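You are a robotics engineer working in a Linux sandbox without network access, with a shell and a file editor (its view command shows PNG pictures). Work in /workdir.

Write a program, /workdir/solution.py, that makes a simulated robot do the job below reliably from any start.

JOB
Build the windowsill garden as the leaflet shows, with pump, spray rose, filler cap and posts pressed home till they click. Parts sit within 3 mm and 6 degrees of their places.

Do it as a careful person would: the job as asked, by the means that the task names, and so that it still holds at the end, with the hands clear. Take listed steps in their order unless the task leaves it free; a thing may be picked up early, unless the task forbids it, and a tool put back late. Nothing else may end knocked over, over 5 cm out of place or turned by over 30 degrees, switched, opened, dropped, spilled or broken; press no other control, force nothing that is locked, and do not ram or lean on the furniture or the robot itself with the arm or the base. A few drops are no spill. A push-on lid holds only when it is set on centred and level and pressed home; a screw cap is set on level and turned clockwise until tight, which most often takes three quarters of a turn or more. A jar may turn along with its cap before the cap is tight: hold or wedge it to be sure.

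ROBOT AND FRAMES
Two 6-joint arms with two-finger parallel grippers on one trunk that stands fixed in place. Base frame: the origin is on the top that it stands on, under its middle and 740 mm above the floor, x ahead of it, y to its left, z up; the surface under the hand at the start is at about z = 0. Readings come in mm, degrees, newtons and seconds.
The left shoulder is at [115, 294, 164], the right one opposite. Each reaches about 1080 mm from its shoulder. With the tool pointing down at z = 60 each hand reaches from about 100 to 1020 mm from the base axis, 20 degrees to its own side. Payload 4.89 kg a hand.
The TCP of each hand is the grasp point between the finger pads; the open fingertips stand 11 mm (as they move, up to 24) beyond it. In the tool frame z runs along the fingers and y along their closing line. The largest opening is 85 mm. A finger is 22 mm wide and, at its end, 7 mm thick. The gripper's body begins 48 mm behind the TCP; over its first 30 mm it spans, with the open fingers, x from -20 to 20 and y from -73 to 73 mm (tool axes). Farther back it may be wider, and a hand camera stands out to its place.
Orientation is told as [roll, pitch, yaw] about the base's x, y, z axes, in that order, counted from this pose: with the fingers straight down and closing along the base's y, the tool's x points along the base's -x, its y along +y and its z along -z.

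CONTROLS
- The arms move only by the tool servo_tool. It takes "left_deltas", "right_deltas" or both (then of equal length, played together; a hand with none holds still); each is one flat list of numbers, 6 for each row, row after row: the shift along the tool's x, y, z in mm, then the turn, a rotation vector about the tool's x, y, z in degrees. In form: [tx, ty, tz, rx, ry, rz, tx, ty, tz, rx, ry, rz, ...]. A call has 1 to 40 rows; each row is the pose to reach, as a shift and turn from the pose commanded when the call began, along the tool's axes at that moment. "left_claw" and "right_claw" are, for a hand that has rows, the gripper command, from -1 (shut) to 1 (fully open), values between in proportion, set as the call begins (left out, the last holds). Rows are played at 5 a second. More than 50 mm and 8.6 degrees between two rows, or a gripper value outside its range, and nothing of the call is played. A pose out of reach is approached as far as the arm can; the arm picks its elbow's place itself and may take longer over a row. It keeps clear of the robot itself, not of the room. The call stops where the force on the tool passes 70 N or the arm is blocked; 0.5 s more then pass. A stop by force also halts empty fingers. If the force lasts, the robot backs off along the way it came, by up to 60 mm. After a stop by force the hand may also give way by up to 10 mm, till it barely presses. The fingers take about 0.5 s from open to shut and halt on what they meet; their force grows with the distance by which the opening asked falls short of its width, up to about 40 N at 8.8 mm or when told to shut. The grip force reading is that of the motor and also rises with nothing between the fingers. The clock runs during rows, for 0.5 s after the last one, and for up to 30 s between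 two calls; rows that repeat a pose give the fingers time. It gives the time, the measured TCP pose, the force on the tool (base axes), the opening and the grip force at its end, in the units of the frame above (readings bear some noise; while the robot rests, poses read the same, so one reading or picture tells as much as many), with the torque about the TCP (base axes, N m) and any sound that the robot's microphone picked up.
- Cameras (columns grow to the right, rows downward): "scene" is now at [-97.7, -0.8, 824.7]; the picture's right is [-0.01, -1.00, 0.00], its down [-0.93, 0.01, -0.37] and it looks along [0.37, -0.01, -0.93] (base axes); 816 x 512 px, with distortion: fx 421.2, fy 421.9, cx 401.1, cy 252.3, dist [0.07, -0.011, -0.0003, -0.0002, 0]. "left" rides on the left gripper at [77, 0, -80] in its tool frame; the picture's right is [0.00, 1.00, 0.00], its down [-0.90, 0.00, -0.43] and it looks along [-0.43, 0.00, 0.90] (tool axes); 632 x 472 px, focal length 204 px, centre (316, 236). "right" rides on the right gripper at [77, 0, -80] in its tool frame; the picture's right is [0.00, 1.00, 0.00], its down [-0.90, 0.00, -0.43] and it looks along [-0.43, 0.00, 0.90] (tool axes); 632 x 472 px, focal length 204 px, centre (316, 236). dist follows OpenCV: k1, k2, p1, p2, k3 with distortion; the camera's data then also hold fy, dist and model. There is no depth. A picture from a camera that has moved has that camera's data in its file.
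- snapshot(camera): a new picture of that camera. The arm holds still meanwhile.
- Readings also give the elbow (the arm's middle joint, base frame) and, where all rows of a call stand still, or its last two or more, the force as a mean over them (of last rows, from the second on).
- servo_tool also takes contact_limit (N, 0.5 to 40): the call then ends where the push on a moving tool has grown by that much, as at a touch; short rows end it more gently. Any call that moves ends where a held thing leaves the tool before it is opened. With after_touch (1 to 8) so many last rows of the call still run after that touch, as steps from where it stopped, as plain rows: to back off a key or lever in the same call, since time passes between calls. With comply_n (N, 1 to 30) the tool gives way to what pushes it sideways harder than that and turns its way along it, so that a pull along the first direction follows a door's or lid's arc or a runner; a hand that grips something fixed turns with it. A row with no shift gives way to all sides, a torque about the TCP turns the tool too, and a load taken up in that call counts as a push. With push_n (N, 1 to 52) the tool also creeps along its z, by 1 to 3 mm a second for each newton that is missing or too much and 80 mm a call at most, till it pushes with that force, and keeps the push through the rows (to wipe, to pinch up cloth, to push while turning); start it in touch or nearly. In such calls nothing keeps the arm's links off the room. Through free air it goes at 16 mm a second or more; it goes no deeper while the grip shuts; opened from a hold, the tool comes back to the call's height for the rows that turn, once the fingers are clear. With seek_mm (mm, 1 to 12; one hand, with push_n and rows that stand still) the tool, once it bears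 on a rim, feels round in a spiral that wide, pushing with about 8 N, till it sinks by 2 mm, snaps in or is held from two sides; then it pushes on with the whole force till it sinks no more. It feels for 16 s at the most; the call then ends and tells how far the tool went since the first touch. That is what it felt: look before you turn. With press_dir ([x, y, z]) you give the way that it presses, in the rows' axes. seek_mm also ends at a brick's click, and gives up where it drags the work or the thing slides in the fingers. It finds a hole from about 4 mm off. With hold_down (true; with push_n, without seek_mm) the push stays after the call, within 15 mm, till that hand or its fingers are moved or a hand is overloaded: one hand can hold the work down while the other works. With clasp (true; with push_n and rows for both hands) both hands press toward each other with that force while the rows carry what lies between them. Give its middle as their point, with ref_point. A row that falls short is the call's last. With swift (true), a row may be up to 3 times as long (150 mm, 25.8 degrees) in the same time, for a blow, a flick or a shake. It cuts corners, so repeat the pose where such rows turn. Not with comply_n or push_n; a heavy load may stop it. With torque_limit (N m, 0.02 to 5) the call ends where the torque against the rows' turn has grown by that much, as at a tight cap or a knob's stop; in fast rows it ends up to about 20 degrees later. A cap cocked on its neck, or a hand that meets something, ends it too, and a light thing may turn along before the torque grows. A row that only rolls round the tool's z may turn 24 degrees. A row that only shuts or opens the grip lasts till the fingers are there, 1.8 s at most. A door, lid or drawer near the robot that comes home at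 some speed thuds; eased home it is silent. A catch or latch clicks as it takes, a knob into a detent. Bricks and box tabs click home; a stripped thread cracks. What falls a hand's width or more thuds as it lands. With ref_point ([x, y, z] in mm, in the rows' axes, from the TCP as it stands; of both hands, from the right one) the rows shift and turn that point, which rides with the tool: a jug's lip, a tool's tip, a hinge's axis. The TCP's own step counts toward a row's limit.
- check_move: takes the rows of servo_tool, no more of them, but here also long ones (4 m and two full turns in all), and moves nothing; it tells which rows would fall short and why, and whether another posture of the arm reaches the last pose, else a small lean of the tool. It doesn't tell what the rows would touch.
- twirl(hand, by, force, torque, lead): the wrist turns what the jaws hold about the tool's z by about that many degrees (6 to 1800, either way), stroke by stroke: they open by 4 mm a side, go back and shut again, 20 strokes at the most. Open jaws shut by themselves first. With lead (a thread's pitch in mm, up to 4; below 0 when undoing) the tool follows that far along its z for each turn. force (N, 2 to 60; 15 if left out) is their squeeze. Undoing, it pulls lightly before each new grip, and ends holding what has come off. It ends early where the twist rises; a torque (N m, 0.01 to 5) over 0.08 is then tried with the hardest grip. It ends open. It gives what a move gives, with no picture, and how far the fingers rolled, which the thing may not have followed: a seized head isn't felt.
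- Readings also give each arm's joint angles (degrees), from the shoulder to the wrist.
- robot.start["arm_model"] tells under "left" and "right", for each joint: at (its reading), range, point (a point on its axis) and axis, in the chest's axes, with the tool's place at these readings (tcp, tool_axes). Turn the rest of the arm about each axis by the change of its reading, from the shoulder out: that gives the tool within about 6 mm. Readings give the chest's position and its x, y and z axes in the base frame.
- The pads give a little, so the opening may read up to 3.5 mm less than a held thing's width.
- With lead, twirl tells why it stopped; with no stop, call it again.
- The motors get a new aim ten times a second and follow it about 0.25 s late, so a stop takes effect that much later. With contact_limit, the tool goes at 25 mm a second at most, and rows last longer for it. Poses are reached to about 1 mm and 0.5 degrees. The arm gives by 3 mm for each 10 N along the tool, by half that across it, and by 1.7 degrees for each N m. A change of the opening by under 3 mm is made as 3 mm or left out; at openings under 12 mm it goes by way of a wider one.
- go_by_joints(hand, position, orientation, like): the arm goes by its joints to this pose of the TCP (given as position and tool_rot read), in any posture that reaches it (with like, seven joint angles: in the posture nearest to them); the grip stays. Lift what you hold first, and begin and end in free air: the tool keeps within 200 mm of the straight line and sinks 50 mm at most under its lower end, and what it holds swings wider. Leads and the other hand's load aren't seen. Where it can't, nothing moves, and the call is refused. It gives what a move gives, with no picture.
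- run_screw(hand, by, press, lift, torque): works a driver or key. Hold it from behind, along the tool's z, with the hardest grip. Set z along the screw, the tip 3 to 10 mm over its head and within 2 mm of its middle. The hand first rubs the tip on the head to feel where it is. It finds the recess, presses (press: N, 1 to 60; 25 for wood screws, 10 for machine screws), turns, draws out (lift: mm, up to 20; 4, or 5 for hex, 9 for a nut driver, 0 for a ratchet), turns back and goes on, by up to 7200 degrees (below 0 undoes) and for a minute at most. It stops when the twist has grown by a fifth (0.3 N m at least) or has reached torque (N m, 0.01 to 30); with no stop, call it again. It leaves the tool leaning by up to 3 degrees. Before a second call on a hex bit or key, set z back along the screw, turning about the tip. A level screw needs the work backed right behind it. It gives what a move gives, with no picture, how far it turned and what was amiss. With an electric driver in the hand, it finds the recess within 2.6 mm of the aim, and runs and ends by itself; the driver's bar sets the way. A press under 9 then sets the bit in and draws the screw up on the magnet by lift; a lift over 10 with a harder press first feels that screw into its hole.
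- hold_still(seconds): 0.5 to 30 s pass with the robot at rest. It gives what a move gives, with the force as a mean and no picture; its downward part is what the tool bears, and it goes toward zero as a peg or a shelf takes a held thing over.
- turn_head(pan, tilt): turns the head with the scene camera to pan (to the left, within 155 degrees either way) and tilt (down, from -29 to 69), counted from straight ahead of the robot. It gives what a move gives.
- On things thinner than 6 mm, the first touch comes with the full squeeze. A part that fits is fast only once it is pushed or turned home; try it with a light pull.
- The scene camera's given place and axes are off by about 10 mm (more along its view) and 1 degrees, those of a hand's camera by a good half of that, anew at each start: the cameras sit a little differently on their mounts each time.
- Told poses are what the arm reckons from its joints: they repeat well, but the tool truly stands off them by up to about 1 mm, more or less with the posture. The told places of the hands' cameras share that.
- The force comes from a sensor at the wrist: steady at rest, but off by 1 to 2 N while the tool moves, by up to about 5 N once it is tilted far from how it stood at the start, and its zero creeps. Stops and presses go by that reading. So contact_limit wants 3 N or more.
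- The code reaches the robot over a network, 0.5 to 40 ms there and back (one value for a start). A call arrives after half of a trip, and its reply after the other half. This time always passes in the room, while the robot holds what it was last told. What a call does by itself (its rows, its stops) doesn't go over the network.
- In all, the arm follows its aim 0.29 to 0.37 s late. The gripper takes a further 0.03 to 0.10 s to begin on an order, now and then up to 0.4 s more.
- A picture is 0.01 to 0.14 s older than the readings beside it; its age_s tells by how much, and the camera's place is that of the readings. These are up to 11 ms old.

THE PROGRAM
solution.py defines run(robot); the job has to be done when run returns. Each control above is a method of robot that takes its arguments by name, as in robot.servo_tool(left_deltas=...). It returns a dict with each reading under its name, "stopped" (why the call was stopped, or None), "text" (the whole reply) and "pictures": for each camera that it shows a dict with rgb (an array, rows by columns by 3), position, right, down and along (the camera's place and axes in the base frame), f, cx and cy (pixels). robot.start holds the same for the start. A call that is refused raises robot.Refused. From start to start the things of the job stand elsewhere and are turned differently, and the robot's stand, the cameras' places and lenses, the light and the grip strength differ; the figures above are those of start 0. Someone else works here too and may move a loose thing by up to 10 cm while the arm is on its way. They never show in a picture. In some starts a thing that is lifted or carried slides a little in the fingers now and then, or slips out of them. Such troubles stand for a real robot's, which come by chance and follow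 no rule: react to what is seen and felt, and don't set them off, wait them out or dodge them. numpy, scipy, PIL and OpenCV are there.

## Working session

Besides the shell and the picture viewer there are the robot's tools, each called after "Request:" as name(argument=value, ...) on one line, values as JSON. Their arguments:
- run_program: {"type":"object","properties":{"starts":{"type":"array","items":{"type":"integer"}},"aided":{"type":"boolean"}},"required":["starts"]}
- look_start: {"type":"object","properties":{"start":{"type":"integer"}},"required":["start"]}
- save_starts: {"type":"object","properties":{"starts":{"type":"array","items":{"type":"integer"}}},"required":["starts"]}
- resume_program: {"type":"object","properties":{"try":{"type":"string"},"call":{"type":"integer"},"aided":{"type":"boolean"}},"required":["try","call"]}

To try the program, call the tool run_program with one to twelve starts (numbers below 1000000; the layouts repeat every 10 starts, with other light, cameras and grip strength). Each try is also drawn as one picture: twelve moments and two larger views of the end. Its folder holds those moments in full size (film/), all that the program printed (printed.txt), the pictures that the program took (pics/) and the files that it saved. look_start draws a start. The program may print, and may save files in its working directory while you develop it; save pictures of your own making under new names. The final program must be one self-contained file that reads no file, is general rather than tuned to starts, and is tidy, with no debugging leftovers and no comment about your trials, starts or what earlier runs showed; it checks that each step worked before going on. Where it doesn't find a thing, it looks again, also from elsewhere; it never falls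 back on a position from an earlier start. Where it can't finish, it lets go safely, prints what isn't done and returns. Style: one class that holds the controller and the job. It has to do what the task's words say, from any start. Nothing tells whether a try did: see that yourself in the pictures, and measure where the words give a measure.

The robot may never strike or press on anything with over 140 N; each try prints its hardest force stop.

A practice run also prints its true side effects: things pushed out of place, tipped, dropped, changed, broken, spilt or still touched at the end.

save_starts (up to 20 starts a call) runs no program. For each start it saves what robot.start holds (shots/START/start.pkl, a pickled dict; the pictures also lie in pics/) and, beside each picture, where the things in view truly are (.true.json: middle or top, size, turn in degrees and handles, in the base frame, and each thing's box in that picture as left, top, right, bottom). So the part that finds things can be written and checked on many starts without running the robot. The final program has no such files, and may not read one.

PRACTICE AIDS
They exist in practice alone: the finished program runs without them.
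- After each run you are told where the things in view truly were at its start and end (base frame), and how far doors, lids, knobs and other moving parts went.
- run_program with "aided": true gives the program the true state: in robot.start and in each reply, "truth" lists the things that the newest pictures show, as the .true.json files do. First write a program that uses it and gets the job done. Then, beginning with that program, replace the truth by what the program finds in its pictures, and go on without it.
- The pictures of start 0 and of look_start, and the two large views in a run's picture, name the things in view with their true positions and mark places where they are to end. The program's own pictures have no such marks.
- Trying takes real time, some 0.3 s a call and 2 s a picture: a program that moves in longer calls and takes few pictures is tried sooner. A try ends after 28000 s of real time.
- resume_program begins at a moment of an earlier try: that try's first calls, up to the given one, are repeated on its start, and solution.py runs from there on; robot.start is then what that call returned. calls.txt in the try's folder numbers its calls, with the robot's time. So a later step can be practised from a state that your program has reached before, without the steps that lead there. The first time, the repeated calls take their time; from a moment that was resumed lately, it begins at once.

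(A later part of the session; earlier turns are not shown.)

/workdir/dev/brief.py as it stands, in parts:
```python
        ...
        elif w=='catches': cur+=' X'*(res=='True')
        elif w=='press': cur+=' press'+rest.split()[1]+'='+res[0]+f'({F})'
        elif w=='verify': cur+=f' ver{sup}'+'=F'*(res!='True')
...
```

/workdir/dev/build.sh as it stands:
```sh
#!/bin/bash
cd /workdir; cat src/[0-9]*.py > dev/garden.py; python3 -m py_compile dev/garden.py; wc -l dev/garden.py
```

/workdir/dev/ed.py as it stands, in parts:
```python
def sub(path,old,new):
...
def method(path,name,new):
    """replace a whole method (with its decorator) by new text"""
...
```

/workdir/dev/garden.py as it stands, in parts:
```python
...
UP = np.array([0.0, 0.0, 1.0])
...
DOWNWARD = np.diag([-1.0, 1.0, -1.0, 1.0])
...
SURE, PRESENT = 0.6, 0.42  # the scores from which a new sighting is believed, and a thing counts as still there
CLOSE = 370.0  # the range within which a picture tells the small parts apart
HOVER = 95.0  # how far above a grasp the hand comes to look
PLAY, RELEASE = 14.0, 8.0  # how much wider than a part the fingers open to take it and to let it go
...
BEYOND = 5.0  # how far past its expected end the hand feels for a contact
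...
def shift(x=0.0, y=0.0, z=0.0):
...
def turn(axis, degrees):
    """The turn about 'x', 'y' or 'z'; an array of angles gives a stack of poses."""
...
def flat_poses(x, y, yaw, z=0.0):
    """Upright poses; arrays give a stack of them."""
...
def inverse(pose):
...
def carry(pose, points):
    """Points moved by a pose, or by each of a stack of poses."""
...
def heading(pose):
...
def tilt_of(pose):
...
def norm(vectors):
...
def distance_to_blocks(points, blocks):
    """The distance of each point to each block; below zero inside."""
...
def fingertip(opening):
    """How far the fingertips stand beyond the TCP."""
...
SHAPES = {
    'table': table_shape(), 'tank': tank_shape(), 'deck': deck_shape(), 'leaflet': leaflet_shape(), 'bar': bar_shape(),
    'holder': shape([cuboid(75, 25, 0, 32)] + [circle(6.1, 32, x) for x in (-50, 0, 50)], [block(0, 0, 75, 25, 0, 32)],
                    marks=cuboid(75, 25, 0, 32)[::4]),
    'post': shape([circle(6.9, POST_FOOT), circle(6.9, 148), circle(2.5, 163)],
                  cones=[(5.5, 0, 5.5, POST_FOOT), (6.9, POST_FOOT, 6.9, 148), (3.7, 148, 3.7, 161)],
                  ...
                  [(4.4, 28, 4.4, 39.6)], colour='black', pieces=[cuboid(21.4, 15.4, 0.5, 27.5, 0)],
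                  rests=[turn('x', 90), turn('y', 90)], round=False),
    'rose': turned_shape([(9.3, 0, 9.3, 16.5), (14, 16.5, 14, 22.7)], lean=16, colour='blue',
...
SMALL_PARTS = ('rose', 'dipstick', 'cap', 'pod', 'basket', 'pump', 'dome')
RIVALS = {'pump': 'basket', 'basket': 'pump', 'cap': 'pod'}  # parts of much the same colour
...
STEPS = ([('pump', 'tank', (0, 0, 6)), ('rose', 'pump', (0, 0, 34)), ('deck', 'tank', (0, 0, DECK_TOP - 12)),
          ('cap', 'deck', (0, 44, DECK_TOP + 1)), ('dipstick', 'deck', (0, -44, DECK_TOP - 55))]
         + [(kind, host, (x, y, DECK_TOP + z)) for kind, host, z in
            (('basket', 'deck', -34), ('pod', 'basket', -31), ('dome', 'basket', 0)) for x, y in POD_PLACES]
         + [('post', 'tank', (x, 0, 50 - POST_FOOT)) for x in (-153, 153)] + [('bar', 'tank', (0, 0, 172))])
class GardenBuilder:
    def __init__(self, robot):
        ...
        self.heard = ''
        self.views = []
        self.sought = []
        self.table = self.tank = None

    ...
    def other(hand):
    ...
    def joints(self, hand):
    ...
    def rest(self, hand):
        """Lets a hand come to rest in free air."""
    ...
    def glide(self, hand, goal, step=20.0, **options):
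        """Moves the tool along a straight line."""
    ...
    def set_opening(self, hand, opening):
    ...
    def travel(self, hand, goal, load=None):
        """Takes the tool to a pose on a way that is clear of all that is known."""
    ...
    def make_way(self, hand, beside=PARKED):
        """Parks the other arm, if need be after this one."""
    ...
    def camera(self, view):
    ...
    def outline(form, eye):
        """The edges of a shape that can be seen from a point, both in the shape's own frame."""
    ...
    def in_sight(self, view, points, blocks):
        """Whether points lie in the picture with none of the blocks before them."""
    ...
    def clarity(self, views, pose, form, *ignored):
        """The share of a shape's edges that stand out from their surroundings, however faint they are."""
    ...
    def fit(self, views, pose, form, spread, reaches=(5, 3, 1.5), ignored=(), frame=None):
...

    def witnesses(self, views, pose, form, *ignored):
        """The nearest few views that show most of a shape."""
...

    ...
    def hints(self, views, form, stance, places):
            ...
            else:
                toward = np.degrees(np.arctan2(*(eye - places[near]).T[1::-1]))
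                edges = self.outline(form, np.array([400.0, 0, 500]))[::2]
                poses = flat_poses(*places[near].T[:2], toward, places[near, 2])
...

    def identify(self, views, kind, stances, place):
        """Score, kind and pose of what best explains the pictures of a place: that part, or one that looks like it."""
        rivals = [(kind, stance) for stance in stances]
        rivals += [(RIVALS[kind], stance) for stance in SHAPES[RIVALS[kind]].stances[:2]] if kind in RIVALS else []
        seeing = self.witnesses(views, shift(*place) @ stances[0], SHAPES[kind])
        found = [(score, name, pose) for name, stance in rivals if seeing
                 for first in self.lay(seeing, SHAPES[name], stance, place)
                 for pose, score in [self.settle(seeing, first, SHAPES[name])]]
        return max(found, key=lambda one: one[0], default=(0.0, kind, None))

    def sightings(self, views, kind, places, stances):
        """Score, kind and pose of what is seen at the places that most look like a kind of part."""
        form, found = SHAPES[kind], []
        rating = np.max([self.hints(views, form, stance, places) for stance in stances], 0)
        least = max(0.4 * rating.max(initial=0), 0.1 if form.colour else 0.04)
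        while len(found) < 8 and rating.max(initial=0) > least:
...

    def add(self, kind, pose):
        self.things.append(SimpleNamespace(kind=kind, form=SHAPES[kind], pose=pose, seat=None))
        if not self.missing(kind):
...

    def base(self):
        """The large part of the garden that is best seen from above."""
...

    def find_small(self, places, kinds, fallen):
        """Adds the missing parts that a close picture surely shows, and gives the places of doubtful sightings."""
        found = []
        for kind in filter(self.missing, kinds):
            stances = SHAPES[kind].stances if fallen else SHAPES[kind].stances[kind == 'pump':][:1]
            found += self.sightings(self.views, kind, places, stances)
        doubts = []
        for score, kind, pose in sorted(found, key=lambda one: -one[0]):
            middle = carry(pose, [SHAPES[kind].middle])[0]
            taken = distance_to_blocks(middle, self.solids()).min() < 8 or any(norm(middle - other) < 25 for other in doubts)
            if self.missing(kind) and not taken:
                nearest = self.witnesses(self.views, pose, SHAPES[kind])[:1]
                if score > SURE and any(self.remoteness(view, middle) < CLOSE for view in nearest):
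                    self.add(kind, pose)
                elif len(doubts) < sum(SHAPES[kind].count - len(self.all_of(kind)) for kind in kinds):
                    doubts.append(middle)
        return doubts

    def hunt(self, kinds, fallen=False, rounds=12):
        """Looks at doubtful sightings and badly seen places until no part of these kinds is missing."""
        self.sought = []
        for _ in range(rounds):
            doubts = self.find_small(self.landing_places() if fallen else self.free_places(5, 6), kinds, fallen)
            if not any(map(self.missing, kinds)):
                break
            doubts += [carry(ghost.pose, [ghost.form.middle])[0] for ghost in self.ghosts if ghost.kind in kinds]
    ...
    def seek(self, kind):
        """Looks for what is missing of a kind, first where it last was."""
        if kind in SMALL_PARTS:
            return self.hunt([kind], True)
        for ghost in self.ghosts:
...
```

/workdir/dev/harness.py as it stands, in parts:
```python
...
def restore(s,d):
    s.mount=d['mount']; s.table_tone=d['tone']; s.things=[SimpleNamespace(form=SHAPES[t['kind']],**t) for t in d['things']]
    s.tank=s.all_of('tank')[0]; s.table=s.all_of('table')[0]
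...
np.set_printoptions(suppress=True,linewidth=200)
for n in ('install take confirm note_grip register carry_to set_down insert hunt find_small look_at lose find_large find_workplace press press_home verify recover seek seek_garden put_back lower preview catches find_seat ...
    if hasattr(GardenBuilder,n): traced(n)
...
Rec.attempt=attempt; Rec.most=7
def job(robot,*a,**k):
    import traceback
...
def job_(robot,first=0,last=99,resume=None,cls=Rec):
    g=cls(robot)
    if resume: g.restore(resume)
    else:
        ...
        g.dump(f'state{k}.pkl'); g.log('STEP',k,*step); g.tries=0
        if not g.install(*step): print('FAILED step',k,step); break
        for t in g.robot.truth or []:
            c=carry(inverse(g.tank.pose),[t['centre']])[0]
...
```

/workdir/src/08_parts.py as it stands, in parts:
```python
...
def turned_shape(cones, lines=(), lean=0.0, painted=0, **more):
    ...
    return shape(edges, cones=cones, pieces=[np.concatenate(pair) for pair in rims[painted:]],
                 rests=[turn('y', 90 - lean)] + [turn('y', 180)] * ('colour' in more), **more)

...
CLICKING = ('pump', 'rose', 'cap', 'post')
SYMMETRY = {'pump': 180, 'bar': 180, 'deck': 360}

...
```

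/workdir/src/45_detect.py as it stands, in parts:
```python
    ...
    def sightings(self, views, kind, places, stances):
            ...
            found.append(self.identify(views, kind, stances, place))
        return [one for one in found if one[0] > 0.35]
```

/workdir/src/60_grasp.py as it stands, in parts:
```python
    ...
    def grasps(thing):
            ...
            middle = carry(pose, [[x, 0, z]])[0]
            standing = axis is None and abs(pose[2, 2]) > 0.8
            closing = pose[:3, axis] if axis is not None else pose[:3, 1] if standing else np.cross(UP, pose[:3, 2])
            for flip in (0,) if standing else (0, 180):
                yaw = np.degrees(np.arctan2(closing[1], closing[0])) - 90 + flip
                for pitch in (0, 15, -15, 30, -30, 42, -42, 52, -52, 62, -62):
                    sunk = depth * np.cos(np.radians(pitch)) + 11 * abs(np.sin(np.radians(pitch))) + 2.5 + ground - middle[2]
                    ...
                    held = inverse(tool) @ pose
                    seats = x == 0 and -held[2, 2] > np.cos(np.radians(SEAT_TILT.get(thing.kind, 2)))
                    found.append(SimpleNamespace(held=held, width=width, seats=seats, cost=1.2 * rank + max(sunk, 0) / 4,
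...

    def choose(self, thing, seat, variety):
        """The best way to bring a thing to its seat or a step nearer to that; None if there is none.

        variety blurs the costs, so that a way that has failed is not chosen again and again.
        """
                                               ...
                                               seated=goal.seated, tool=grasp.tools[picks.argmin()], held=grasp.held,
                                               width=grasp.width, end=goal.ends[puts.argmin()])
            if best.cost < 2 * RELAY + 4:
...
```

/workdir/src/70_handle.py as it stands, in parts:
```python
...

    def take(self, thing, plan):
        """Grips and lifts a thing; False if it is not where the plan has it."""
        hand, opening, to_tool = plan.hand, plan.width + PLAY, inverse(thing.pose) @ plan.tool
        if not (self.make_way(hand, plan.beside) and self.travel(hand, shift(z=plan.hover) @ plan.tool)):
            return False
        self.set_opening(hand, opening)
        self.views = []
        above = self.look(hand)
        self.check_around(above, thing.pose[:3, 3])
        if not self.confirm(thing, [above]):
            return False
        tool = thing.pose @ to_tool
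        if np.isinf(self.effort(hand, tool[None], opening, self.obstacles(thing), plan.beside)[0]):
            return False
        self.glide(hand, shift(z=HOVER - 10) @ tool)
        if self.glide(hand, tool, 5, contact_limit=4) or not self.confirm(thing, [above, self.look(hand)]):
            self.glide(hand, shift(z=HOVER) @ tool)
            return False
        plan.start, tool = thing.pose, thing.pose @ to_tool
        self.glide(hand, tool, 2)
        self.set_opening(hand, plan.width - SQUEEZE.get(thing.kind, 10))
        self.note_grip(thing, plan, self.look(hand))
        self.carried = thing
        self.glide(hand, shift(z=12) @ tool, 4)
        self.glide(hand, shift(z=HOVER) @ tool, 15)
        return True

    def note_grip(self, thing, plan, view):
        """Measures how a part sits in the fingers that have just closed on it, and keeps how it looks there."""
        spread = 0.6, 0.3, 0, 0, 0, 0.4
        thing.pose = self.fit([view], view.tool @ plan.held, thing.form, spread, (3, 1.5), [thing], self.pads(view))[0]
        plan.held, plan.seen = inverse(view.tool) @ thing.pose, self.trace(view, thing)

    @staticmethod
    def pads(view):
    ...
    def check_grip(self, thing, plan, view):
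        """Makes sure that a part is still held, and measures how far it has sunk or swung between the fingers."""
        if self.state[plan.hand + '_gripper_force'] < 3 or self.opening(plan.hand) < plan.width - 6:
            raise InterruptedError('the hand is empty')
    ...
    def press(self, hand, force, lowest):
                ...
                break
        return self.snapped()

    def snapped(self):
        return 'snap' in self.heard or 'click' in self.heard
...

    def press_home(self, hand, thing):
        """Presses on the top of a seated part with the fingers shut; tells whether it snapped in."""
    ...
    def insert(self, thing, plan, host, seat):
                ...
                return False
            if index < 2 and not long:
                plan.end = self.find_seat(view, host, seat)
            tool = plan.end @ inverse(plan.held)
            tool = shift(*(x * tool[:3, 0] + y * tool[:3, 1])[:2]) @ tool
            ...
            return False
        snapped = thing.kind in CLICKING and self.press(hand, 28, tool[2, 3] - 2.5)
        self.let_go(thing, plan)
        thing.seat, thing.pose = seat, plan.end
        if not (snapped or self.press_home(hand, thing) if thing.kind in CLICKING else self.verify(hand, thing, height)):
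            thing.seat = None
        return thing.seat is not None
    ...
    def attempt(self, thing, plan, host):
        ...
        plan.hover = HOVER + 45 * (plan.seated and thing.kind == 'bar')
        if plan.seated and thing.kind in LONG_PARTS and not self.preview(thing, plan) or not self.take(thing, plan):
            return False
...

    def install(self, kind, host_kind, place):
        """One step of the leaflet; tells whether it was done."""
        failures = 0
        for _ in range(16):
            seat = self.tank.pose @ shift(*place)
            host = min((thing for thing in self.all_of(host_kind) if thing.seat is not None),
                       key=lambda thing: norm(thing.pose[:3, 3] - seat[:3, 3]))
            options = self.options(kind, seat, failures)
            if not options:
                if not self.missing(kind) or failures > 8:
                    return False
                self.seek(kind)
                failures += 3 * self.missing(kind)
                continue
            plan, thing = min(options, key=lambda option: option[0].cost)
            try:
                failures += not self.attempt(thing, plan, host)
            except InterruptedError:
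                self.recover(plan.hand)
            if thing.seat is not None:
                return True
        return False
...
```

View /workdir/dev/m1.png

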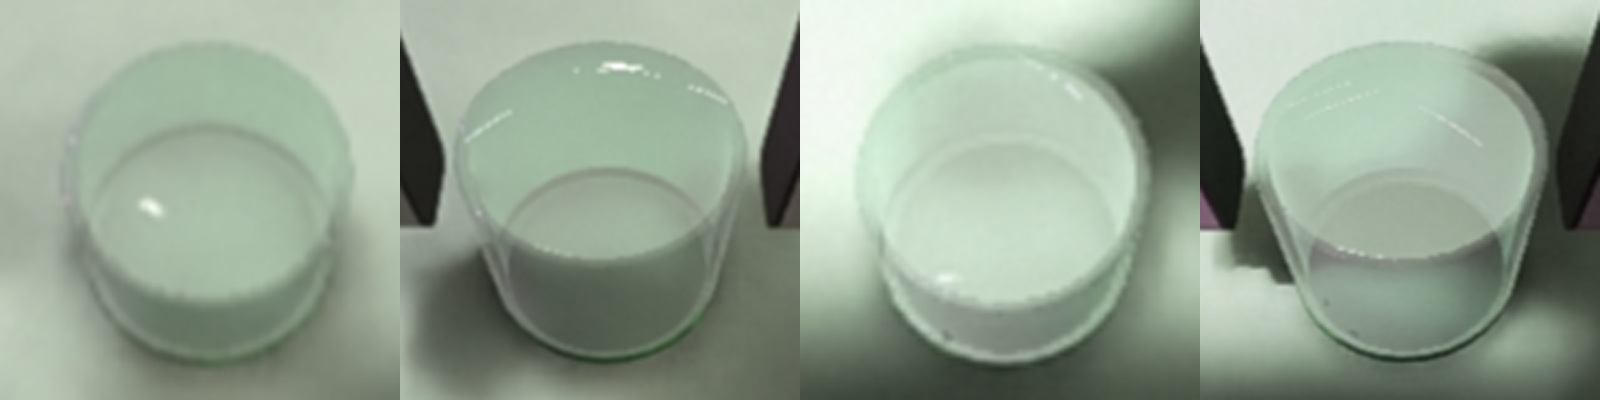

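```bash
cd /workdir/dev; export OMP_NUM_THREADS=1; rm -rf /tmp/src_v20; cp -r ../src /tmp/src_v20; cp garden.py /workdir/dev/garden_v20.py; python3 - <<'E'
from ed import *
# ---- detection
method('45_detect.py','settle','''
    def settle(self, views, pose, form, *ignored, reaches=(4, 3, 2, 1.5), leaning=False):
        """Fits a resting shape to the pictures; gives its pose and how well they bear it out."""
        spread = (5, 5, 5, 10, 10, 10) if leaning else (6, 6, 0, 0, 0, 0 if form.round and abs(pose[2, 2]) > 0.999 else 8)
        pose, support = self.fit(views, pose, form, spread, reaches, ignored, shift(*carry(pose, [form.middle])[0]))
        if len(form.ends):
            poses = pose @ flat_poses(np.arange(-110, 111), 0, 0)
            pose, support = self.fit(views, poses[self.rate(views, poses, form.ends, 1).argmax()], form, spread,
                                     reaches[-3:], ignored)
        if form.colour is None:
            return pose, self.clarity(views, pose, form, *ignored)
        return pose, (support + np.mean([self.fill(view, pose, form) for view in views])) / 2
''')
sub('45_detect.py','''            else:
                toward = np''','''            elif abs(stance[2, 2]) < 0.9:
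                edges = form.edges[::4]
                values = np.max([self.edge_evidence(view, flat_poses(*places[near].T[:2], yaw, places[near, 2]) @ stance,
                                                    edges, 2)[0] for yaw in range(0, 180, 15)], 0) / len(edges)
            else:
                toward = np''')
method('45_detect.py','lay','''
    def lay(self, views, form, guesses, offsets):
        """The few guessed poses in which a shape best meets the pictures, each moved by the best of some offsets."""
        shifts, found = np.array([shift(*offset) for offset in offsets]), []
        for pose in guesses:
            poses, rating = shifts @ pose, 0
            for view in views:
                eye = carry(inverse(pose), [self.camera(view)[:3, 3]])[0]
                edges = self.outline(form, eye)[::2]
                rating = rating + self.edge_evidence(view, poses, edges, 1 + (norm(eye) < 350))[0] / len(edges)
                if form.colour:
                    rating += self.fill(view, pose, form, shifts[:, :3, 3]) / 2
            found.append((rating.max(), poses[rating.argmax()]))
        return [pose for _, pose in sorted(found, key=lambda one: -one[0])[:4]]
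''')
method('45_detect.py','identify','''
    def identify(self, views, kind, stances, place):
        """Score, kind and pose of what best explains the pictures of a place: that part, or one that looks like it."""
        rivals = [(kind, stance) for stance in stances]
        rivals += [(RIVALS[kind], stance) for stance in SHAPES[RIVALS[kind]].stances[:2]] if kind in RIVALS else []
        views, found = self.witnesses(views, shift(*place) @ stances[0], SHAPES[kind]), [(0.0, kind, None)]
        for name, stance in rivals if views else ():
            form = SHAPES[name]
            yaws = [0] if form.round and abs(stance[2, 2]) > 0.99 else range(0, 360, 12)
            for guess in self.lay(views, form, flat_poses(*place[:2], yaws, place[2]) @ stance,
                                  product(range(-16, 17, 2), repeat=2)):
                pose, score = self.settle(views, guess, form)
                found.append((score, name, pose))
        return max(found, key=lambda one: one[0])
''')
s=open('/workdir/src/45_detect.py').read().rstrip('\n')+'''

    def leaning(self, views, kind, point):
        """Score, kind and pose of sightings near a point, for a part that may lean on something or stick in a hole."""
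        form, found = SHAPES[kind], []
        centred = shift(*-form.middle)
        middles = np.array(list(product(range(-100, 101, 5), range(-100, 101, 5), range(10, 140, 5)))) + point * [1, 1, 0]
        middles = np.concatenate([some[distance_to_blocks(some, self.solids()).min(1) > 3]
                                  for some in np.array_split(middles, 12)])
        rating = self.hints(views, form, centred, middles)
        turns = [turn('z', yaw) @ turn('y', tilt) @ turn('z', spin) for tilt in range(0, 181, 20)
                 for yaw in np.linspace(0, 360, int(1 + 17 * np.sin(np.radians(tilt))), endpoint=False)
                 for spin in range(0, 1 if form.round else 180, 45)]
        for _ in range(2):
            middle = middles[rating.argmax()]
            rating[norm(middles - middle) < 30] = -1
            seeing = self.witnesses(views, shift(*middle) @ centred, form)
            for guess in self.lay(seeing, form, shift(*middle) @ turns @ centred,
                                  product(range(-9, 10, 3), repeat=3)) if seeing else ():
                pose, score = self.settle(seeing, guess, form, reaches=(5, 4, 3, 2, 1.5), leaning=True)
                found.append((score - 0.06, kind, pose))
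        return found

    def in_seats(self, views, kind):
        """Score, kind and pose of what is seen in the open seats of a part, should it have fallen into one."""
        form, found = SHAPES[kind], []
        for seat in [self.tank.pose @ shift(*place) for name, _, place in STEPS if name == kind]:
            top = carry(seat, [form.blocks[:, 7].max() * UP])
            seeing = [view for view in views if self.shows(view, top[0])]
            if len(seeing) > 1:
                pose, support = self.fit(seeing, seat, form, (1.5, 1.5, 3, 0, 0, 0), (4, 2.5, 1.5))
                found.append((support + 0.08, kind, pose))
        return [one for one in found if one[0] > SURE]

'''
open('/workdir/src/45_detect.py','w').write(s)
sub('45_detect.py','''    def witnesses(self''','''    def shows(self, view, point, within=CLOSE):
        return self.remoteness(view, point) < within and self.in_sight(view, point[None], self.screens(view))[0]

    def witnesses(self''')
sub('08_parts.py',"rests=[turn('x', 90), turn('y', 90)], round=False","rests=[turn('x', 90), turn('y', 90), turn('y', 145)], round=False")
sub('50_world.py',"pose=pose, seat=None))","pose=pose, seat=None, fallen=fallen))")
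sub('50_world.py',"def add(self, kind, pose):","def add(self, kind, pose, fallen=False):")
sub('50_world.py','''    def base(self):''','''    def on_top(self, point):
        """A point, raised out of whatever low thing stands there."""
        column = point + np.arange(160, -1, -5)[:, None] * UP
        free = np.logical_and.accumulate(distance_to_blocks(column, self.solids()).min(1) > 7)
        return column[max(free.sum() - 1, 0)]

    def base(self):''')
method('55_survey.py','find_small','''
    def find_small(self, places, kinds, fallen):
        """Adds the missing parts that close pictures surely show, and gives the places of doubtful sightings.

        How a fallen part lies is believed only once it has been seen from three sides.
        """
        found, doubts = [], []
        for kind in filter(self.missing, kinds):
            stances = SHAPES[kind].stances if fallen else SHAPES[kind].stances[kind == 'pump':][:1]
            found += self.sightings(self.views, kind, places, stances)
            if fallen and self.sought and sum(self.shows(view, self.sought[-1]) for view in self.views) > 2:
                found += self.in_seats(self.views, kind)
                if all(score < SURE + 0.15 or name != kind for score, name, _ in found):
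                    found += [one for one in self.leaning(self.views, kind, self.sought[-1]) if one[0] > 0.35]
        for score, kind, pose in sorted(found, key=lambda one: -one[0]):
            middle = carry(pose, [SHAPES[kind].middle])[0]
            others = doubts + [carry(thing.pose, [thing.form.middle])[0] for thing in self.all_of(kind)]
            if (self.missing(kind) and all(norm(middle - other) > 25 for other in others)
                    and (fallen or distance_to_blocks(middle, self.solids()).min() > 8)):
                if score > SURE and sum(self.shows(view, self.on_top(middle)) for view in self.views) > 2 * fallen:
                    self.add(kind, pose, fallen)
                elif len(doubts) < sum(SHAPES[kind].count - len(self.all_of(kind)) for kind in kinds):
                    doubts.append(middle)
        return doubts
''')
method('55_survey.py','hunt','''
    def hunt(self, kinds, fallen=False):
        """Looks at doubtful sightings and badly seen places until no part of these kinds is missing."""
        self.sought = []
        for _ in range(16):
            doubts = self.find_small(self.landing_places() if fallen else self.free_places(5, 6), kinds, fallen)
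            if not any(map(self.missing, kinds)):
                break
            doubts += [carry(ghost.pose, [ghost.form.middle])[0] for ghost in self.ghosts if ghost.kind in kinds]
            doubts = [point for point in map(self.on_top, doubts)
                      if sum(norm(point - other) < 30 for other in self.sought) < 2 + fallen]
            known, doubts = len(self.views), doubts[:1] if fallen else doubts
            for point in sorted(doubts, key=lambda place: place[1]):
                if not any(self.shows(view, point, CLOSE - 30) for view in self.views[known:]):
                    self.look_at(point, 190 if fallen else 230)
            self.sought += doubts or [self.least_seen()]
            if not doubts:
                self.look_at(self.sought[-1], 330)
''')
sub('55_survey.py','''        if kind in SMALL_PARTS:
            return self.hunt''','''        self.views = []
        if kind in SMALL_PARTS:
            return self.hunt''')
E
grep -n "MAST" ../src/*.py
```

```text
../src/08_parts.py:101:MAST = np.array([drum(45, 0, 70), block(-27, -10, 97, 35, 60, 100)]
../src/50_world.py:20:        return np.concatenate([MAST] + [self.blocks_of(thing.kind, thing.pose) for thing in kept])
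../src/50_world.py:25:            return np.r_[MAST, [block(1000, 0, 650, 1500, 0, 420)]]
../src/60_grasp.py:44:            low = self.clearance(hand, joints[0][kept], MAST, opening, beside=beside) < 1.0
../src/60_grasp.py:45:            body = self.clearance(hand, joints[0][kept], MAST, opening, floor=-np.inf, beside=beside)
```

```bash
cd /workdir/dev; diff -r /tmp/src_v20 ../src | grep -c '^[<>]'; diff -rq /tmp/src_v20 ../src; ./build.sh; cat ../solution.py
```

```text
126
Files /tmp/src_v20/08_parts.py and ../src/08_parts.py differ
Files /tmp/src_v20/45_detect.py and ../src/45_detect.py differ
Files /tmp/src_v20/50_world.py and ../src/50_world.py differ
Files /tmp/src_v20/55_survey.py and ../src/55_survey.py differ
1795 dev/garden.py
import sys; sys.path.insert(0,'/workdir/dev')
from harness import *
def run(robot): job(robot)
```

```bash
cd /workdir/dev; export OMP_NUM_THREADS=1; python3 - <<'E'
from ed import *
sub('45_detect.py',"        return [one for one in found if one[0] > 0.35]\n","""        return [(score, name, pose) for score, name, pose in found
                if score > 0.35 and distance_to_blocks(carry(pose, [SHAPES[name].middle]), self.solids()).min() > 7]
""")
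sub('55_survey.py',"""            if (self.missing(kind) and all(norm(middle - other) > 25 for other in others)
                    and (fallen or distance_to_blocks(middle, self.solids()).min() > 8)):
""","""            if self.missing(kind) and all(norm(middle - other) > 25 for other in others):
""")
# ---- grasps of leaning parts
sub('60_grasp.py',"standing = axis is None and abs(pose[2, 2]) > 0.8","standing = axis is None and abs(pose[2, 2]) > 0.999")
sub('60_grasp.py',"""            for flip in (0,) if standing else (0, 180):
                yaw = np.degrees(np.arctan2(closing[1], closing[0])) - 90 + flip
""","""            for turned in range(0, 360, 360 if standing else 30 if axis is None and abs(pose[2, 2]) > 0.97 else 180):
                yaw = np.degrees(np.arctan2(closing[1], closing[0])) - 90 + turned
""")
sub('60_grasp.py',"""                    seats = x == 0 and -held[2, 2]""","""                    seats = x == 0 and abs(held[1, 2]) < 0.03 and -held[2, 2]""")
sub('60_grasp.py',"def choose(self, thing, seat, variety):","def choose(self, thing, seat, setbacks):")
sub('60_grasp.py',"variety blurs the costs, so that","Setbacks blur the costs, so that")
s=open('/workdir/src/60_grasp.py').read().replace('variety','setbacks').replace("width=grasp.width, end=goal.ends[puts.argmin()])","width=grasp.width, end=goal.ends[puts.argmin()], setbacks=setbacks)")
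open('/workdir/src/60_grasp.py','w').write(s)
# ---- handling
method('70_handle.py','take','''
    def take(self, thing, plan):
        """Grips and lifts a thing; False if it is not where the plan has it."""
        hand, opening, to_tool = plan.hand, plan.width + PLAY, inverse(thing.pose) @ plan.tool
        if not (self.make_way(hand, plan.beside) and self.travel(hand, shift(z=plan.hover) @ plan.tool)):
            return False
        self.set_opening(hand, opening)
        self.views = []
        above = self.look(hand)
        self.check_around(above, thing.pose[:3, 3])
        if not self.confirm(thing, [above]):
            return False
        tool = thing.pose @ to_tool
        if np.isinf(self.effort(hand, tool[None], opening, self.obstacles(thing), plan.beside)[0]):
            return False
        self.glide(hand, shift(z=HOVER - 10) @ tool)
        if not self.glide(hand, tool, 5, contact_limit=4) and self.confirm(thing, [above, self.look(hand)],
                                                                           0.52 - 0.03 * plan.setbacks):
            plan.start, tool = thing.pose, thing.pose @ to_tool
            self.glide(hand, tool, 2)
            self.set_opening(hand, plan.width - SQUEEZE.get(thing.kind, 10))
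            if self.holds(plan):
                self.note_grip(thing, plan, self.look(hand))
                self.carried = thing
            else:
                self.set_opening(hand, opening)
                self.lose(thing)
        self.glide(hand, shift(z=12) @ self.aim[hand], 4)
        self.glide(hand, shift(z=HOVER) @ tool, 15)
        return self.carried is not None

    def holds(self, plan):
        return self.state[plan.hand + '_gripper_force'] > 3 and abs(self.opening(plan.hand) - plan.width) < 3.5
''')
sub('70_handle.py',"if self.state[plan.hand + '_gripper_force'] < 3 or self.opening(plan.hand) < plan.width - 6:","if not self.holds(plan):")
method('70_handle.py','press_home','''
    def push_on(self, hand, thing, force):
        """Pushes on a part's top with the fingers shut; tells how high above that top they bear."""
        top = carry(thing.pose, [thing.form.blocks[:, 7].max() * UP])[0]
        tools = shift(*top) @ turn('z', heading(self.aim[hand]) + np.arange(0, 360, 15)) @ DOWNWARD @ shift(z=-fingertip(0))
        costs = self.effort(hand, tools, 0, self.obstacles(thing), self.joints(self.other(hand)))
        tool = tools[(costs + norm(tools[:, :3, 0] - self.aim[hand][:3, 0])).argmin()]
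        self.set_opening(hand, 0)
        if np.isinf(costs.min()) or not self.travel(hand, shift(z=70) @ tool):
            return np.inf
        before, view = thing.pose, self.look(hand)
        if not (self.confirm(thing, [view]) if thing.seat is None else self.register(view)):
            return np.inf
        tool = thing.pose @ inverse(before) @ tool
        height = self.lower(hand, tool, 5)
        if height < 9:
            self.press(hand, force, tool[2, 3] - BEYOND)
        self.glide(hand, shift(z=max(height, 0) + 10) @ tool, 5)
        self.glide(hand, shift(z=70) @ tool)
        return height

    def lid_on_top(self, dome, plan):
        """Feels which way up a dome stands that has fallen, as its clear lid can't be seen."""
        height = self.push_on(plan.hand, dome, 0) if self.make_way(plan.hand, plan.beside) else np.inf
        dome.fallen = np.isinf(height) and plan.setbacks < 3
        if height < 1.5 - BEYOND:
            dome.pose = dome.pose @ dome.form.stances[2]
        return 1.5 - BEYOND < height < BEYOND
''')
sub('08_parts.py',"rests=[turn('y', 90 - lean)] + [turn('y', 180)] * ('colour' in more), **more)","rests=[turn('y', 90 - lean), turn('y', 180)], **more)")
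sub('55_survey.py',"stances = SHAPES[kind].stances if fallen else SHAPES[kind].stances[kind == 'pump':][:1]","""stances = SHAPES[kind].stances[:2 if kind == 'dome' else None]
            stances = stances if fallen else stances[kind == 'pump':][:1]""")
method('70_handle.py','verify','''
    def verify(self, thing, plan, height):
        """Whether pictures show a part down in its seat, and in the middle of it; it was let go that much higher."""
        views = [self.look(plan.hand)]
        self.register(views[0])
        for _ in range(3):
            fits = [self.fit(views, shift(z=z) @ thing.pose, thing.form, (0.7, 0.7, 0.5, 0, 0, 0), (2.5, 1.5), [thing])
                    for z in np.arange(0, max(height, 1), 4)]
            thing.pose, support = max(fits, key=lambda one: one[1] + 0.1 * (one is fits[0]))
            if support > PRESENT:
                aside = norm((thing.pose - self.tank.pose @ thing.seat)[:2, 3]) * (thing.kind in LOOSE_FITS)
                return thing.pose is fits[0][0] and aside < 2.0 + 0.3 * plan.setbacks
            thing.pose, views = fits[0][0], [self.look_at(self.on_top(thing.pose[:3, 3]), 220) or views[0]]
        self.lose(thing)
        return False
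''')
sub('08_parts.py',"SYMMETRY =","LOOSE_FITS = ('basket', 'dome')  # their seats don't centre them\nSYMMETRY =")
sub('70_handle.py',"""            if index < 2 and not long:
                plan.end = self.find_seat(view, host, seat)
""","""            if index < 2 and not long and host is not self.base():
                plan.end = self.find_seat(view, host, seat)
                if thing.kind in LOOSE_FITS:
                    plan.end[:2, 3] = (plan.end + self.tank.pose @ seat)[:2, 3] / 2
""")
sub('70_handle.py',"""        snapped = thing.kind in CLICKING and self.press(hand, 28, tool[2, 3] - 2.5)
        self.let_go(thing, plan)
        thing.seat, thing.pose = seat, plan.end
        if not (snapped or self.press_home(hand, thing) if thing.kind in CLICKING else self.verify(hand, thing, height)):
""","""        if thing.kind in CLICKING:
            self.press(hand, 28, tool[2, 3] - 2.5)
        self.let_go(thing, plan)
        thing.seat, thing.pose = seat, plan.end
        if thing.kind in CLICKING and not self.snapped():
            self.push_on(hand, thing, 52)
        if not (self.snapped() if thing.kind in CLICKING else self.verify(thing, plan, height)):
""")
sub('70_handle.py',"""                break
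        return self.snapped()
""","""                break
""")
method('70_handle.py','options','''
    def options(self, kind, seat, setbacks):
        """Plans, each with its thing, that take a part toward its seat or else move something out of the way."""
        loose = [thing for thing in self.things if thing.kind in GRIPS and thing.seat is None]
        blocking = [thing for thing in loose
                    if distance_to_blocks(carry(thing.pose, thing.form.skin), self.blocks_of(kind, seat)).min() < 8]
        wanted = blocking or [thing for thing in loose if thing.kind == kind]
        plans = [(self.choose(thing, seat if thing.kind == kind else None, setbacks), thing) for thing in wanted]
        if wanted and not any(plan for plan, _ in plans):
            places = np.array([thing.pose[:2, 3] for thing in wanted] + [seat[:2, 3]])
            plans = [(self.choose(thing, None, setbacks), thing) for thing in loose
                     if thing.kind in SMALL_PARTS and norm(places - thing.pose[:2, 3]).min() < 110]
        return [(plan, thing) for plan, thing in plans if plan]
''')
sub('70_handle.py',"""        if plan.seated and thing.kind in LONG_PARTS and not""","""        if plan.seated and thing.kind == 'dome' and thing.fallen and not self.lid_on_top(thing, plan):
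            return False
        if plan.seated and thing.kind in LONG_PARTS and not""")
method('70_handle.py','install','''
    def install(self, kind, host_kind, place):
        """One step of the leaflet; tells whether it was done."""
        setbacks = 0
        for _ in range(18):
            if self.missing(kind):
                self.seek(kind)
            seat = self.tank.pose @ shift(*place)
            host = min((thing for thing in self.all_of(host_kind) if thing.seat is not None),
                       key=lambda thing: norm(thing.pose[:3, 3] - seat[:3, 3]))
            plan, thing = min(self.options(kind, seat, setbacks), key=lambda option: option[0].cost, default=(None, None))
            try:
                setbacks += 3 if plan is None else not self.attempt(thing, plan, host)
            except InterruptedError:
                self.recover(plan.hand)
            if thing and thing.seat is not None:
                return True
            if setbacks > 8:
                break
        return False
''')
E
./build.sh
python3 - <<'E'
s=open('/workdir/dev/harness.py').read()
s=s.replace("press press_home verify","press push_on lid_on_top leaning in_seats verify")
s=s.replace("SimpleNamespace(form=SHAPES[t['kind']],**t)","SimpleNamespace(form=SHAPES[t['kind']],**{'fallen':False,**t})")
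s=s.replace("def job(robot,*a,**k):",'''_add=GardenBuilder.add
def add(s,kind,pose,fallen=False):
    if s.tank is not None and s.tank.seat is not None and (fallen or kind in('deck','bar','post')):
        m=carry(pose,[SHAPES[kind].middle])[0]; T=[t for v in s.views for t in getattr(v,'truth',None) or [] if kind in t['name'] and norm(t['centre']-m)<45]
        s.log('NOTE found',kind,m.round(),f'tilt{tilt_of(pose):.0f}',*[f"true{t['centre']}t{t['tilt']}" for t in T[-1:]])
    return _add(s,kind,pose,fallen)
Rec.add=add
class Clumsy(Rec):
    """fault injection: lets each step's part go once on its way"""
    most=9; kinds=SMALL_PARTS+('post',); chance=1.0
    def install(s,kind,*a):
        s.rng=getattr(s,'rng',None) or np.random.default_rng(int(time.time()*1000)%100000)
        s.armed=kind in s.kinds and s.rng.random()<(s.chance if SHAPES[kind].count==4 else 1); return Rec.install(s,kind,*a)
    def play(s,hand,poses,opening=None,**o):
        if s.tag=='carry_to' and s.armed and s.carried:
            s.armed=False; k=s.rng.integers(0,len(poses)-1); w=s.opening(hand)
            if k: Rec.play(s,hand,poses[:k])
            Rec.play(s,hand,poses[k:k+3],min(w+8,85)); s.log('NOTE let fall at',carry(inverse(s.tank.pose),[s.tool(hand)[:3,3]])[0].round())
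            raise InterruptedError('test')
        return Rec.play(s,hand,poses,opening,**o)
def job(robot,*a,**k):''')
s=s.replace("        if not g.install(*step): print('FAILED step',k,step); break\n","""        try: ok=g.install(*step)
        except RuntimeError: ok=False
        if not ok:
            print('FAILED step',k,step); g.log('NOTE FAILED')
            if cls is Rec or step[0] in('pump','deck') or fails>1: break
            fails+=1; SHAPES[step[0]].count=len(g.all_of(step[0])); g.ghosts=[]
""").replace("    g=cls(robot)\n","    g=cls(robot); fails=0\n")
open('/workdir/dev/harness.py','w').write(s)
s=open('/workdir/dev/brief.py').read()
s=s.replace("cur+=' press'+rest.split()[1]+'='+res[0]+f'({F})'","cur+=' press'+rest.split()[1]+f'({F})'\n        elif w=='lid_on_top': cur+=' lid='+res[0]\n        elif w=='leaning': cur+='~'")
open('/workdir/dev/brief.py','w').write(s)
E
cat > t35.py <<'E'
from meas import *
import time
g,V=loadrun('020_start39','state0.pkl',only=lambda v:v.index in(37,38,39))
p=g.all_of('pump')[0]; g.lose(p); g.views=[V[37],V[38],V[39]]; g.sought=[np.array([554,70,14.])]
for f in (lambda:g.sightings(g.views,'pump',g.landing_places(),SHAPES['pump'].stances),lambda:g.leaning(g.views,'pump',g.sought[0]),lambda:g.in_seats(g.views,'pump'),lambda:g.sightings(g.views,'dome',g.landing_places(),SHAPES['dome'].stances[:2])):
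    t=time.time(); r=f(); print([(round(s,2),k,carry(q,[SHAPES[k].middle]).round(),round(tilt_of(q))) for s,k,q in r],round(time.time()-t))
c=g.all_of('cap')[0]; g.lose(c); t=time.time(); r=g.leaning(g.views,'cap',g.sought[0]); print(c.pose[:3,3],[(round(s,2),k,carry(q,[SHAPES[k].middle]).round(),round(tilt_of(q))) for s,k,q in r],round(time.time()-t))
E
python3 t35.py
```

```text
1821 dev/garden.py
[(np.float64(0.8), 'pump', array([[541., 125.,  14.]]), 0), (np.float64(0.81), 'pump', array([[541., 125.,  14.]]), 0)] 12
[(np.float64(0.43), 'pump', array([[531., 123.,  13.]]), 174), (np.float64(0.34), 'pump', array([[530., 113.,   7.]]), 45), (np.float64(0.47), 'pump', array([[535., 120.,   6.]]), 58), (np.float64(0.41), 'pump', array([[533., 117.,   8.]]), 120), (np.float64(0.75), 'pump', array([[541., 124.,  14.]]), 177), (np.float64(0.76), 'pump', array([[541., 124.,  14.]]), 2), (np.float64(0.72), 'pump', array([[541., 125.,  14.]]), 96), (np.float64(0.68), 'pump', array([[541., 125.,  14.]]), 84)] 11
[] 0
[(np.float32(0.62), 'dome', array([[699.,  78.,  28.]]), 90), (np.float32(0.49), 'dome', array([[676., 148.,  28.]]), 90)] 2
[621.28907896  52.15044489   0.        ] [(np.float64(0.38), 'cap', array([[552.,  60., 119.]]), 106), (np.float64(0.26), 'cap', array([[550.,  60., 122.]]), 115), (np.float64(0.33), 'cap', array([[538.,  53., 128.]]), 174), (np.float64(0.3), 'cap', array([[544.,  55., 125.]]), 115), (np.float64(0.59), 'cap', array([[582.,  77.,  97.]]), 94), (np.float64(0.57), 'cap', array([[581.,  76.,  98.]]), 86), (np.float64(0.63), 'cap', array([[583.,  77.,  97.]]), 88), (np.float64(0.57), 'cap', array([[576.,  75., 100.]]), 93)] 1
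```

```bash
cd /workdir; cat > solution.py <<'E'
import sys; sys.path.insert(0,'/workdir/dev')
from harness import *
Clumsy.chance=0.6
def run(robot): job(robot,0,19,cls=Clumsy)
E
```

```text
(no output)
```

Request:
run_program(starts=[42,43,45,47], aided=true)

```text
start 42: the program ran to its end; ended at 4682 s after 2048 calls; force stops 0; side effects: none; picture: runs/021_start42/film.png
truly, at the start (base frame, mm): planting deck middle [435.0, -94.0, 16.0], turned -139.0 degrees; slotted basket middle [265.0, 351.0, 23.0], turned 19.0 degrees; cress pod middle [470.0, 204.0, 32.0], turned -8.0 degrees; growing dome middle [108.0, 206.0, 22.0], turned 66.0 degrees; slotted basket middle [195.0, 271.0, 23.0], turned -10.0 degrees; cress pod middle [530.0, 255.0, 32.0], turned -16.0 degrees; growing dome middle [-121.0, -148.0, 22.0], turned 133.0 degrees; slotted basket middle [365.0, 282.0, 23.0], turned -35.0 degrees; cress pod middle [557.0, 179.0, 32.0], turned -124.0 degrees; growing dome middle [225.0, 161.0, 22.0], turned -66.0 degrees; slotted basket middle [469.0, 366.0, 23.0], turned 145.0 degrees; cress pod middle [562.0, 331.0, 32.0], turned 41.0 degrees; growing dome middle [193.0, -201.0, 22.0], turned 150.0 degrees; dipstick middle [141.0, 125.0, 35.0], turned 142.0 degrees; lamp bar middle [-7.0, -181.0, 8.0], turned -51.0 degrees; spray rose middle [519.0, 544.0, 13.0], turned 177.0 degrees
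truly, at the end (base frame, mm): planting deck middle [316.0, 72.0, 77.0], turned -142.0 degrees; slotted basket middle [259.0, -16.0, 62.0], turned -159.0 degrees; cress pod middle [414.0, 106.0, 74.0], turned -75.0 degrees; growing dome middle [414.0, 106.0, 95.0], turned 89.0 degrees; slotted basket middle [219.0, 37.0, 62.0], turned -62.0 degrees; cress pod middle [219.0, 36.0, 74.0], turned 4.0 degrees; growing dome middle [259.0, -16.0, 95.0], turned -144.0 degrees; slotted basket middle [413.0, 106.0, 62.0], turned -42.0 degrees; cress pod middle [374.0, 158.0, 74.0], turned -138.0 degrees; growing dome middle [375.0, 159.0, 95.0], turned -83.0 degrees; slotted basket middle [373.0, 158.0, 62.0], turned 30.0 degrees; cress pod middle [259.0, -15.0, 74.0], turned 64.0 degrees; growing dome middle [219.0, 37.0, 95.0], turned -34.0 degrees; dipstick middle [289.0, 106.0, 53.0], turned 168.0 degrees; lamp bar middle [-7.0, -181.0, 8.0], turned -51.0 degrees; spray rose middle [473.0, 335.0, 13.0], turned -67.0 degrees
survey True sim 259s real 491s cpu 122s mem 461MB calls 88 pics 25 []
FAILED step 1 ('rose', 'pump', (0, 0, 34))
FAILED step 18 ('post', 'tank', (153, 0, 24.0))
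sim 4682s real 6833s cpu 1152s mem 461MB calls 2048 pics 456

start 43: the program ran to its end; ended at 1603 s after 809 calls; force stops 0; side effects: none; picture: runs/021_start43/film.png
truly, at the start (base frame, mm): planting deck middle [540.0, -395.0, 16.0], turned 87.0 degrees; slotted basket middle [774.0, 102.0, 23.0], turned 49.0 degrees; cress pod middle [842.0, -139.0, 32.0], turned -28.0 degrees; growing dome middle [341.0, 90.0, 22.0], turned -111.0 degrees; slotted basket middle [1011.0, -19.0, 23.0], turned 178.0 degrees; cress pod middle [911.0, -131.0, 32.0], turned 60.0 degrees; growing dome middle [416.0, 5.0, 22.0], turned -100.0 degrees; slotted basket middle [756.0, -183.0, 23.0], turned -164.0 degrees; cress pod middle [1002.0, -132.0, 32.0], turned 124.0 degrees; growing dome middle [348.0, -334.0, 22.0], turned -149.0 degrees; slotted basket middle [903.0, 162.0, 23.0], turned 108.0 degrees; cress pod middle [760.0, -28.0, 32.0], turned -153.0 degrees; growing dome middle [7.0, -117.0, 22.0], turned 18.0 degrees; dipstick middle [403.0, -254.0, 35.0], turned 91.0 degrees; lamp bar middle [119.0, -171.0, 8.0], turned -96.0 degrees; small pump middle [524.0, 79.0, 16.0], turned 45.0 degrees
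truly, at the end (base frame, mm): planting deck middle [540.0, -140.0, 77.0], turned 179.0 degrees; slotted basket middle [638.0, -108.0, 62.0], turned 33.0 degrees; cress pod middle [767.0, -228.0, 15.0], turned -128.0 degrees; growing dome middle [341.0, 90.0, 22.0], turned -111.0 degrees; slotted basket middle [443.0, -104.0, 62.0], turned 177.0 degrees; cress pod middle [638.0, -175.0, 74.0], turned 73.0 degrees; growing dome middle [416.0, 5.0, 22.0], turned -100.0 degrees; slotted basket middle [637.0, -174.0, 62.0], turned -149.0 degrees; cress pod middle [442.0, -104.0, 74.0], turned 2.0 degrees; growing dome middle [348.0, -334.0, 22.0], turned -149.0 degrees; slotted basket middle [825.0, 35.0, 23.0], turned 97.0 degrees; cress pod middle [638.0, -108.0, 74.0], turned -168.0 degrees; growing dome middle [7.0, -117.0, 22.0], turned 18.0 degrees; dipstick middle [541.0, -96.0, 53.0], turned 45.0 degrees; lamp bar middle [119.0, -171.0, 8.0], turned -96.0 degrees; spray rose middle [652.0, -56.0, 12.0], turned 43.0 degrees
survey True sim 223s real 425s cpu 102s mem 446MB calls 84 pics 24 []
FAILED step 1 ('rose', 'pump', (0, 0, 34))
FAILED step 8 ('basket', 'deck', (98, 33, 39.0))
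FAILED step 12 ('pod', 'basket', (98, 33, 42.0))
sim 1603s real 2435s cpu 361s mem 446MB calls 809 pics 172

start 45: the program ran to its end; ended at 1960 s after 1196 calls; force stops 0; side effects: none; picture: runs/021_start45/film.png
truly, at the start (base frame, mm): planting deck middle [487.0, -120.0, 16.0], turned -145.0 degrees; slotted basket middle [656.0, 327.0, 23.0], turned -109.0 degrees; cress pod middle [517.0, 240.0, 32.0], turned -3.0 degrees; growing dome middle [99.0, 121.0, 22.0], turned -7.0 degrees; slotted basket middle [499.0, 430.0, 23.0], turned -98.0 degrees; cress pod middle [749.0, 537.0, 32.0], turned 64.0 degrees; growing dome middle [255.0, 153.0, 22.0], turned -22.0 degrees; slotted basket middle [275.0, 345.0, 23.0], turned 65.0 degrees; cress pod middle [399.0, 520.0, 32.0], turned 144.0 degrees; growing dome middle [151.0, 28.0, 22.0], turned -72.0 degrees; slotted basket middle [450.0, 274.0, 23.0], turned 32.0 degrees; cress pod middle [631.0, 165.0, 32.0], turned 0.0 degrees; growing dome middle [328.0, -239.0, 22.0], turned -70.0 degrees; dipstick middle [196.0, -199.0, 35.0], turned -177.0 degrees; lamp bar middle [-55.0, -133.0, 8.0], turned -59.0 degrees; small pump middle [786.0, 340.0, 16.0], turned 71.0 degrees
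truly, at the end (base frame, mm): planting deck middle [387.0, 61.0, 77.0], turned -141.0 degrees; slotted basket middle [656.0, 327.0, 23.0], turned -109.0 degrees; cress pod middle [517.0, 240.0, 32.0], turned -3.0 degrees; growing dome middle [99.0, 121.0, 22.0], turned -7.0 degrees; slotted basket middle [499.0, 430.0, 23.0], turned -98.0 degrees; cress pod middle [749.0, 537.0, 32.0], turned 64.0 degrees; growing dome middle [255.0, 153.0, 22.0], turned -22.0 degrees; slotted basket middle [275.0, 345.0, 23.0], turned 65.0 degrees; cress pod middle [399.0, 520.0, 32.0], turned 144.0 degrees; growing dome middle [151.0, 28.0, 22.0], turned -72.0 degrees; slotted basket middle [444.0, 148.0, 62.0], turned -41.0 degrees; cress pod middle [331.0, 224.0, 32.0], turned 30.0 degrees; growing dome middle [328.0, -239.0, 22.0], turned -70.0 degrees; dipstick middle [360.0, 95.0, 53.0], turned 134.0 degrees; lamp bar middle [-55.0, -133.0, 8.0], turned -59.0 degrees; spray rose middle [481.0, 113.0, 19.0], turned 165.0 degrees
survey True sim 213s real 437s cpu 111s mem 475MB calls 88 pics 26 []
FAILED step 1 ('rose', 'pump', (0, 0, 34))
FAILED step 3 ('cap', 'deck', (0, 44, 74.0))
FAILED step 6 ('basket', 'deck', (-98, 33, 39.0))
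sim 1960s real 3274s cpu 267s mem 475MB calls 1196 pics 234

start 47: the program ran to its end; ended at 2527 s after 1166 calls; force stops 0; side effects: none; picture: runs/021_start47/film.png
truly, at the start (base frame, mm): planting deck middle [539.0, -365.0, 16.0], turned -63.0 degrees; slotted basket middle [602.0, 155.0, 23.0], turned 82.0 degrees; cress pod middle [903.0, -119.0, 32.0], turned 120.0 degrees; growing dome middle [495.0, 191.0, 22.0], turned 164.0 degrees; slotted basket middle [485.0, 82.0, 23.0], turned 148.0 degrees; cress pod middle [939.0, 56.0, 32.0], turned -76.0 degrees; growing dome middle [356.0, -255.0, 22.0], turned -153.0 degrees; slotted basket middle [992.0, -80.0, 23.0], turned 64.0 degrees; cress pod middle [1005.0, 7.0, 32.0], turned -106.0 degrees; growing dome middle [373.0, 108.0, 22.0], turned -35.0 degrees; slotted basket middle [594.0, 48.0, 23.0], turned -130.0 degrees; cress pod middle [842.0, -40.0, 32.0], turned 30.0 degrees; small pump middle [705.0, 115.0, 16.0], turned 68.0 degrees; spray rose middle [884.0, 279.0, 13.0], turned -148.0 degrees; filler cap middle [819.0, 71.0, 9.0], turned -142.0 degrees; garden tank middle [554.0, -96.0, 34.0], turned -176.0 degrees
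truly, at the end (base frame, mm): planting deck middle [554.0, -96.0, 77.0], turned -176.0 degrees; slotted basket middle [585.0, 240.0, 23.0], turned -58.0 degrees; cress pod middle [654.0, -122.0, 74.0], turned 154.0 degrees; growing dome middle [749.0, 120.0, 22.0], turned 178.0 degrees; slotted basket middle [649.0, -57.0, 62.0], turned 151.0 degrees; cress pod middle [649.0, -57.0, 74.0], turned -86.0 degrees; growing dome middle [356.0, -255.0, 22.0], turned -153.0 degrees; slotted basket middle [654.0, -123.0, 62.0], turned 112.0 degrees; cress pod middle [521.0, 103.0, 15.0], turned -98.0 degrees; growing dome middle [373.0, 108.0, 22.0], turned -35.0 degrees; slotted basket middle [454.0, -70.0, 62.0], turned 153.0 degrees; cress pod middle [908.0, 139.0, 15.0], turned -80.0 degrees; growing dome middle [207.0, 26.0, 22.0], turned -2.0 degrees; dipstick middle [551.0, -53.0, 53.0], turned -112.0 degrees; lamp bar middle [122.0, 29.0, 8.0], turned -89.0 degrees; filler cap middle [556.0, -140.0, 83.0], turned -167.0 degrees
survey True sim 223s real 444s cpu 115s mem 465MB calls 85 pics 25 []
FAILED step 1 ('rose', 'pump', (0, 0, 34))
FAILED step 8 ('basket', 'deck', (98, 33, 39.0))
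FAILED step 11 ('pod', 'basket', (98, -33, 42.0))
sim 2526s real 3724s cpu 636s mem 466MB calls 1166 pics 249
```

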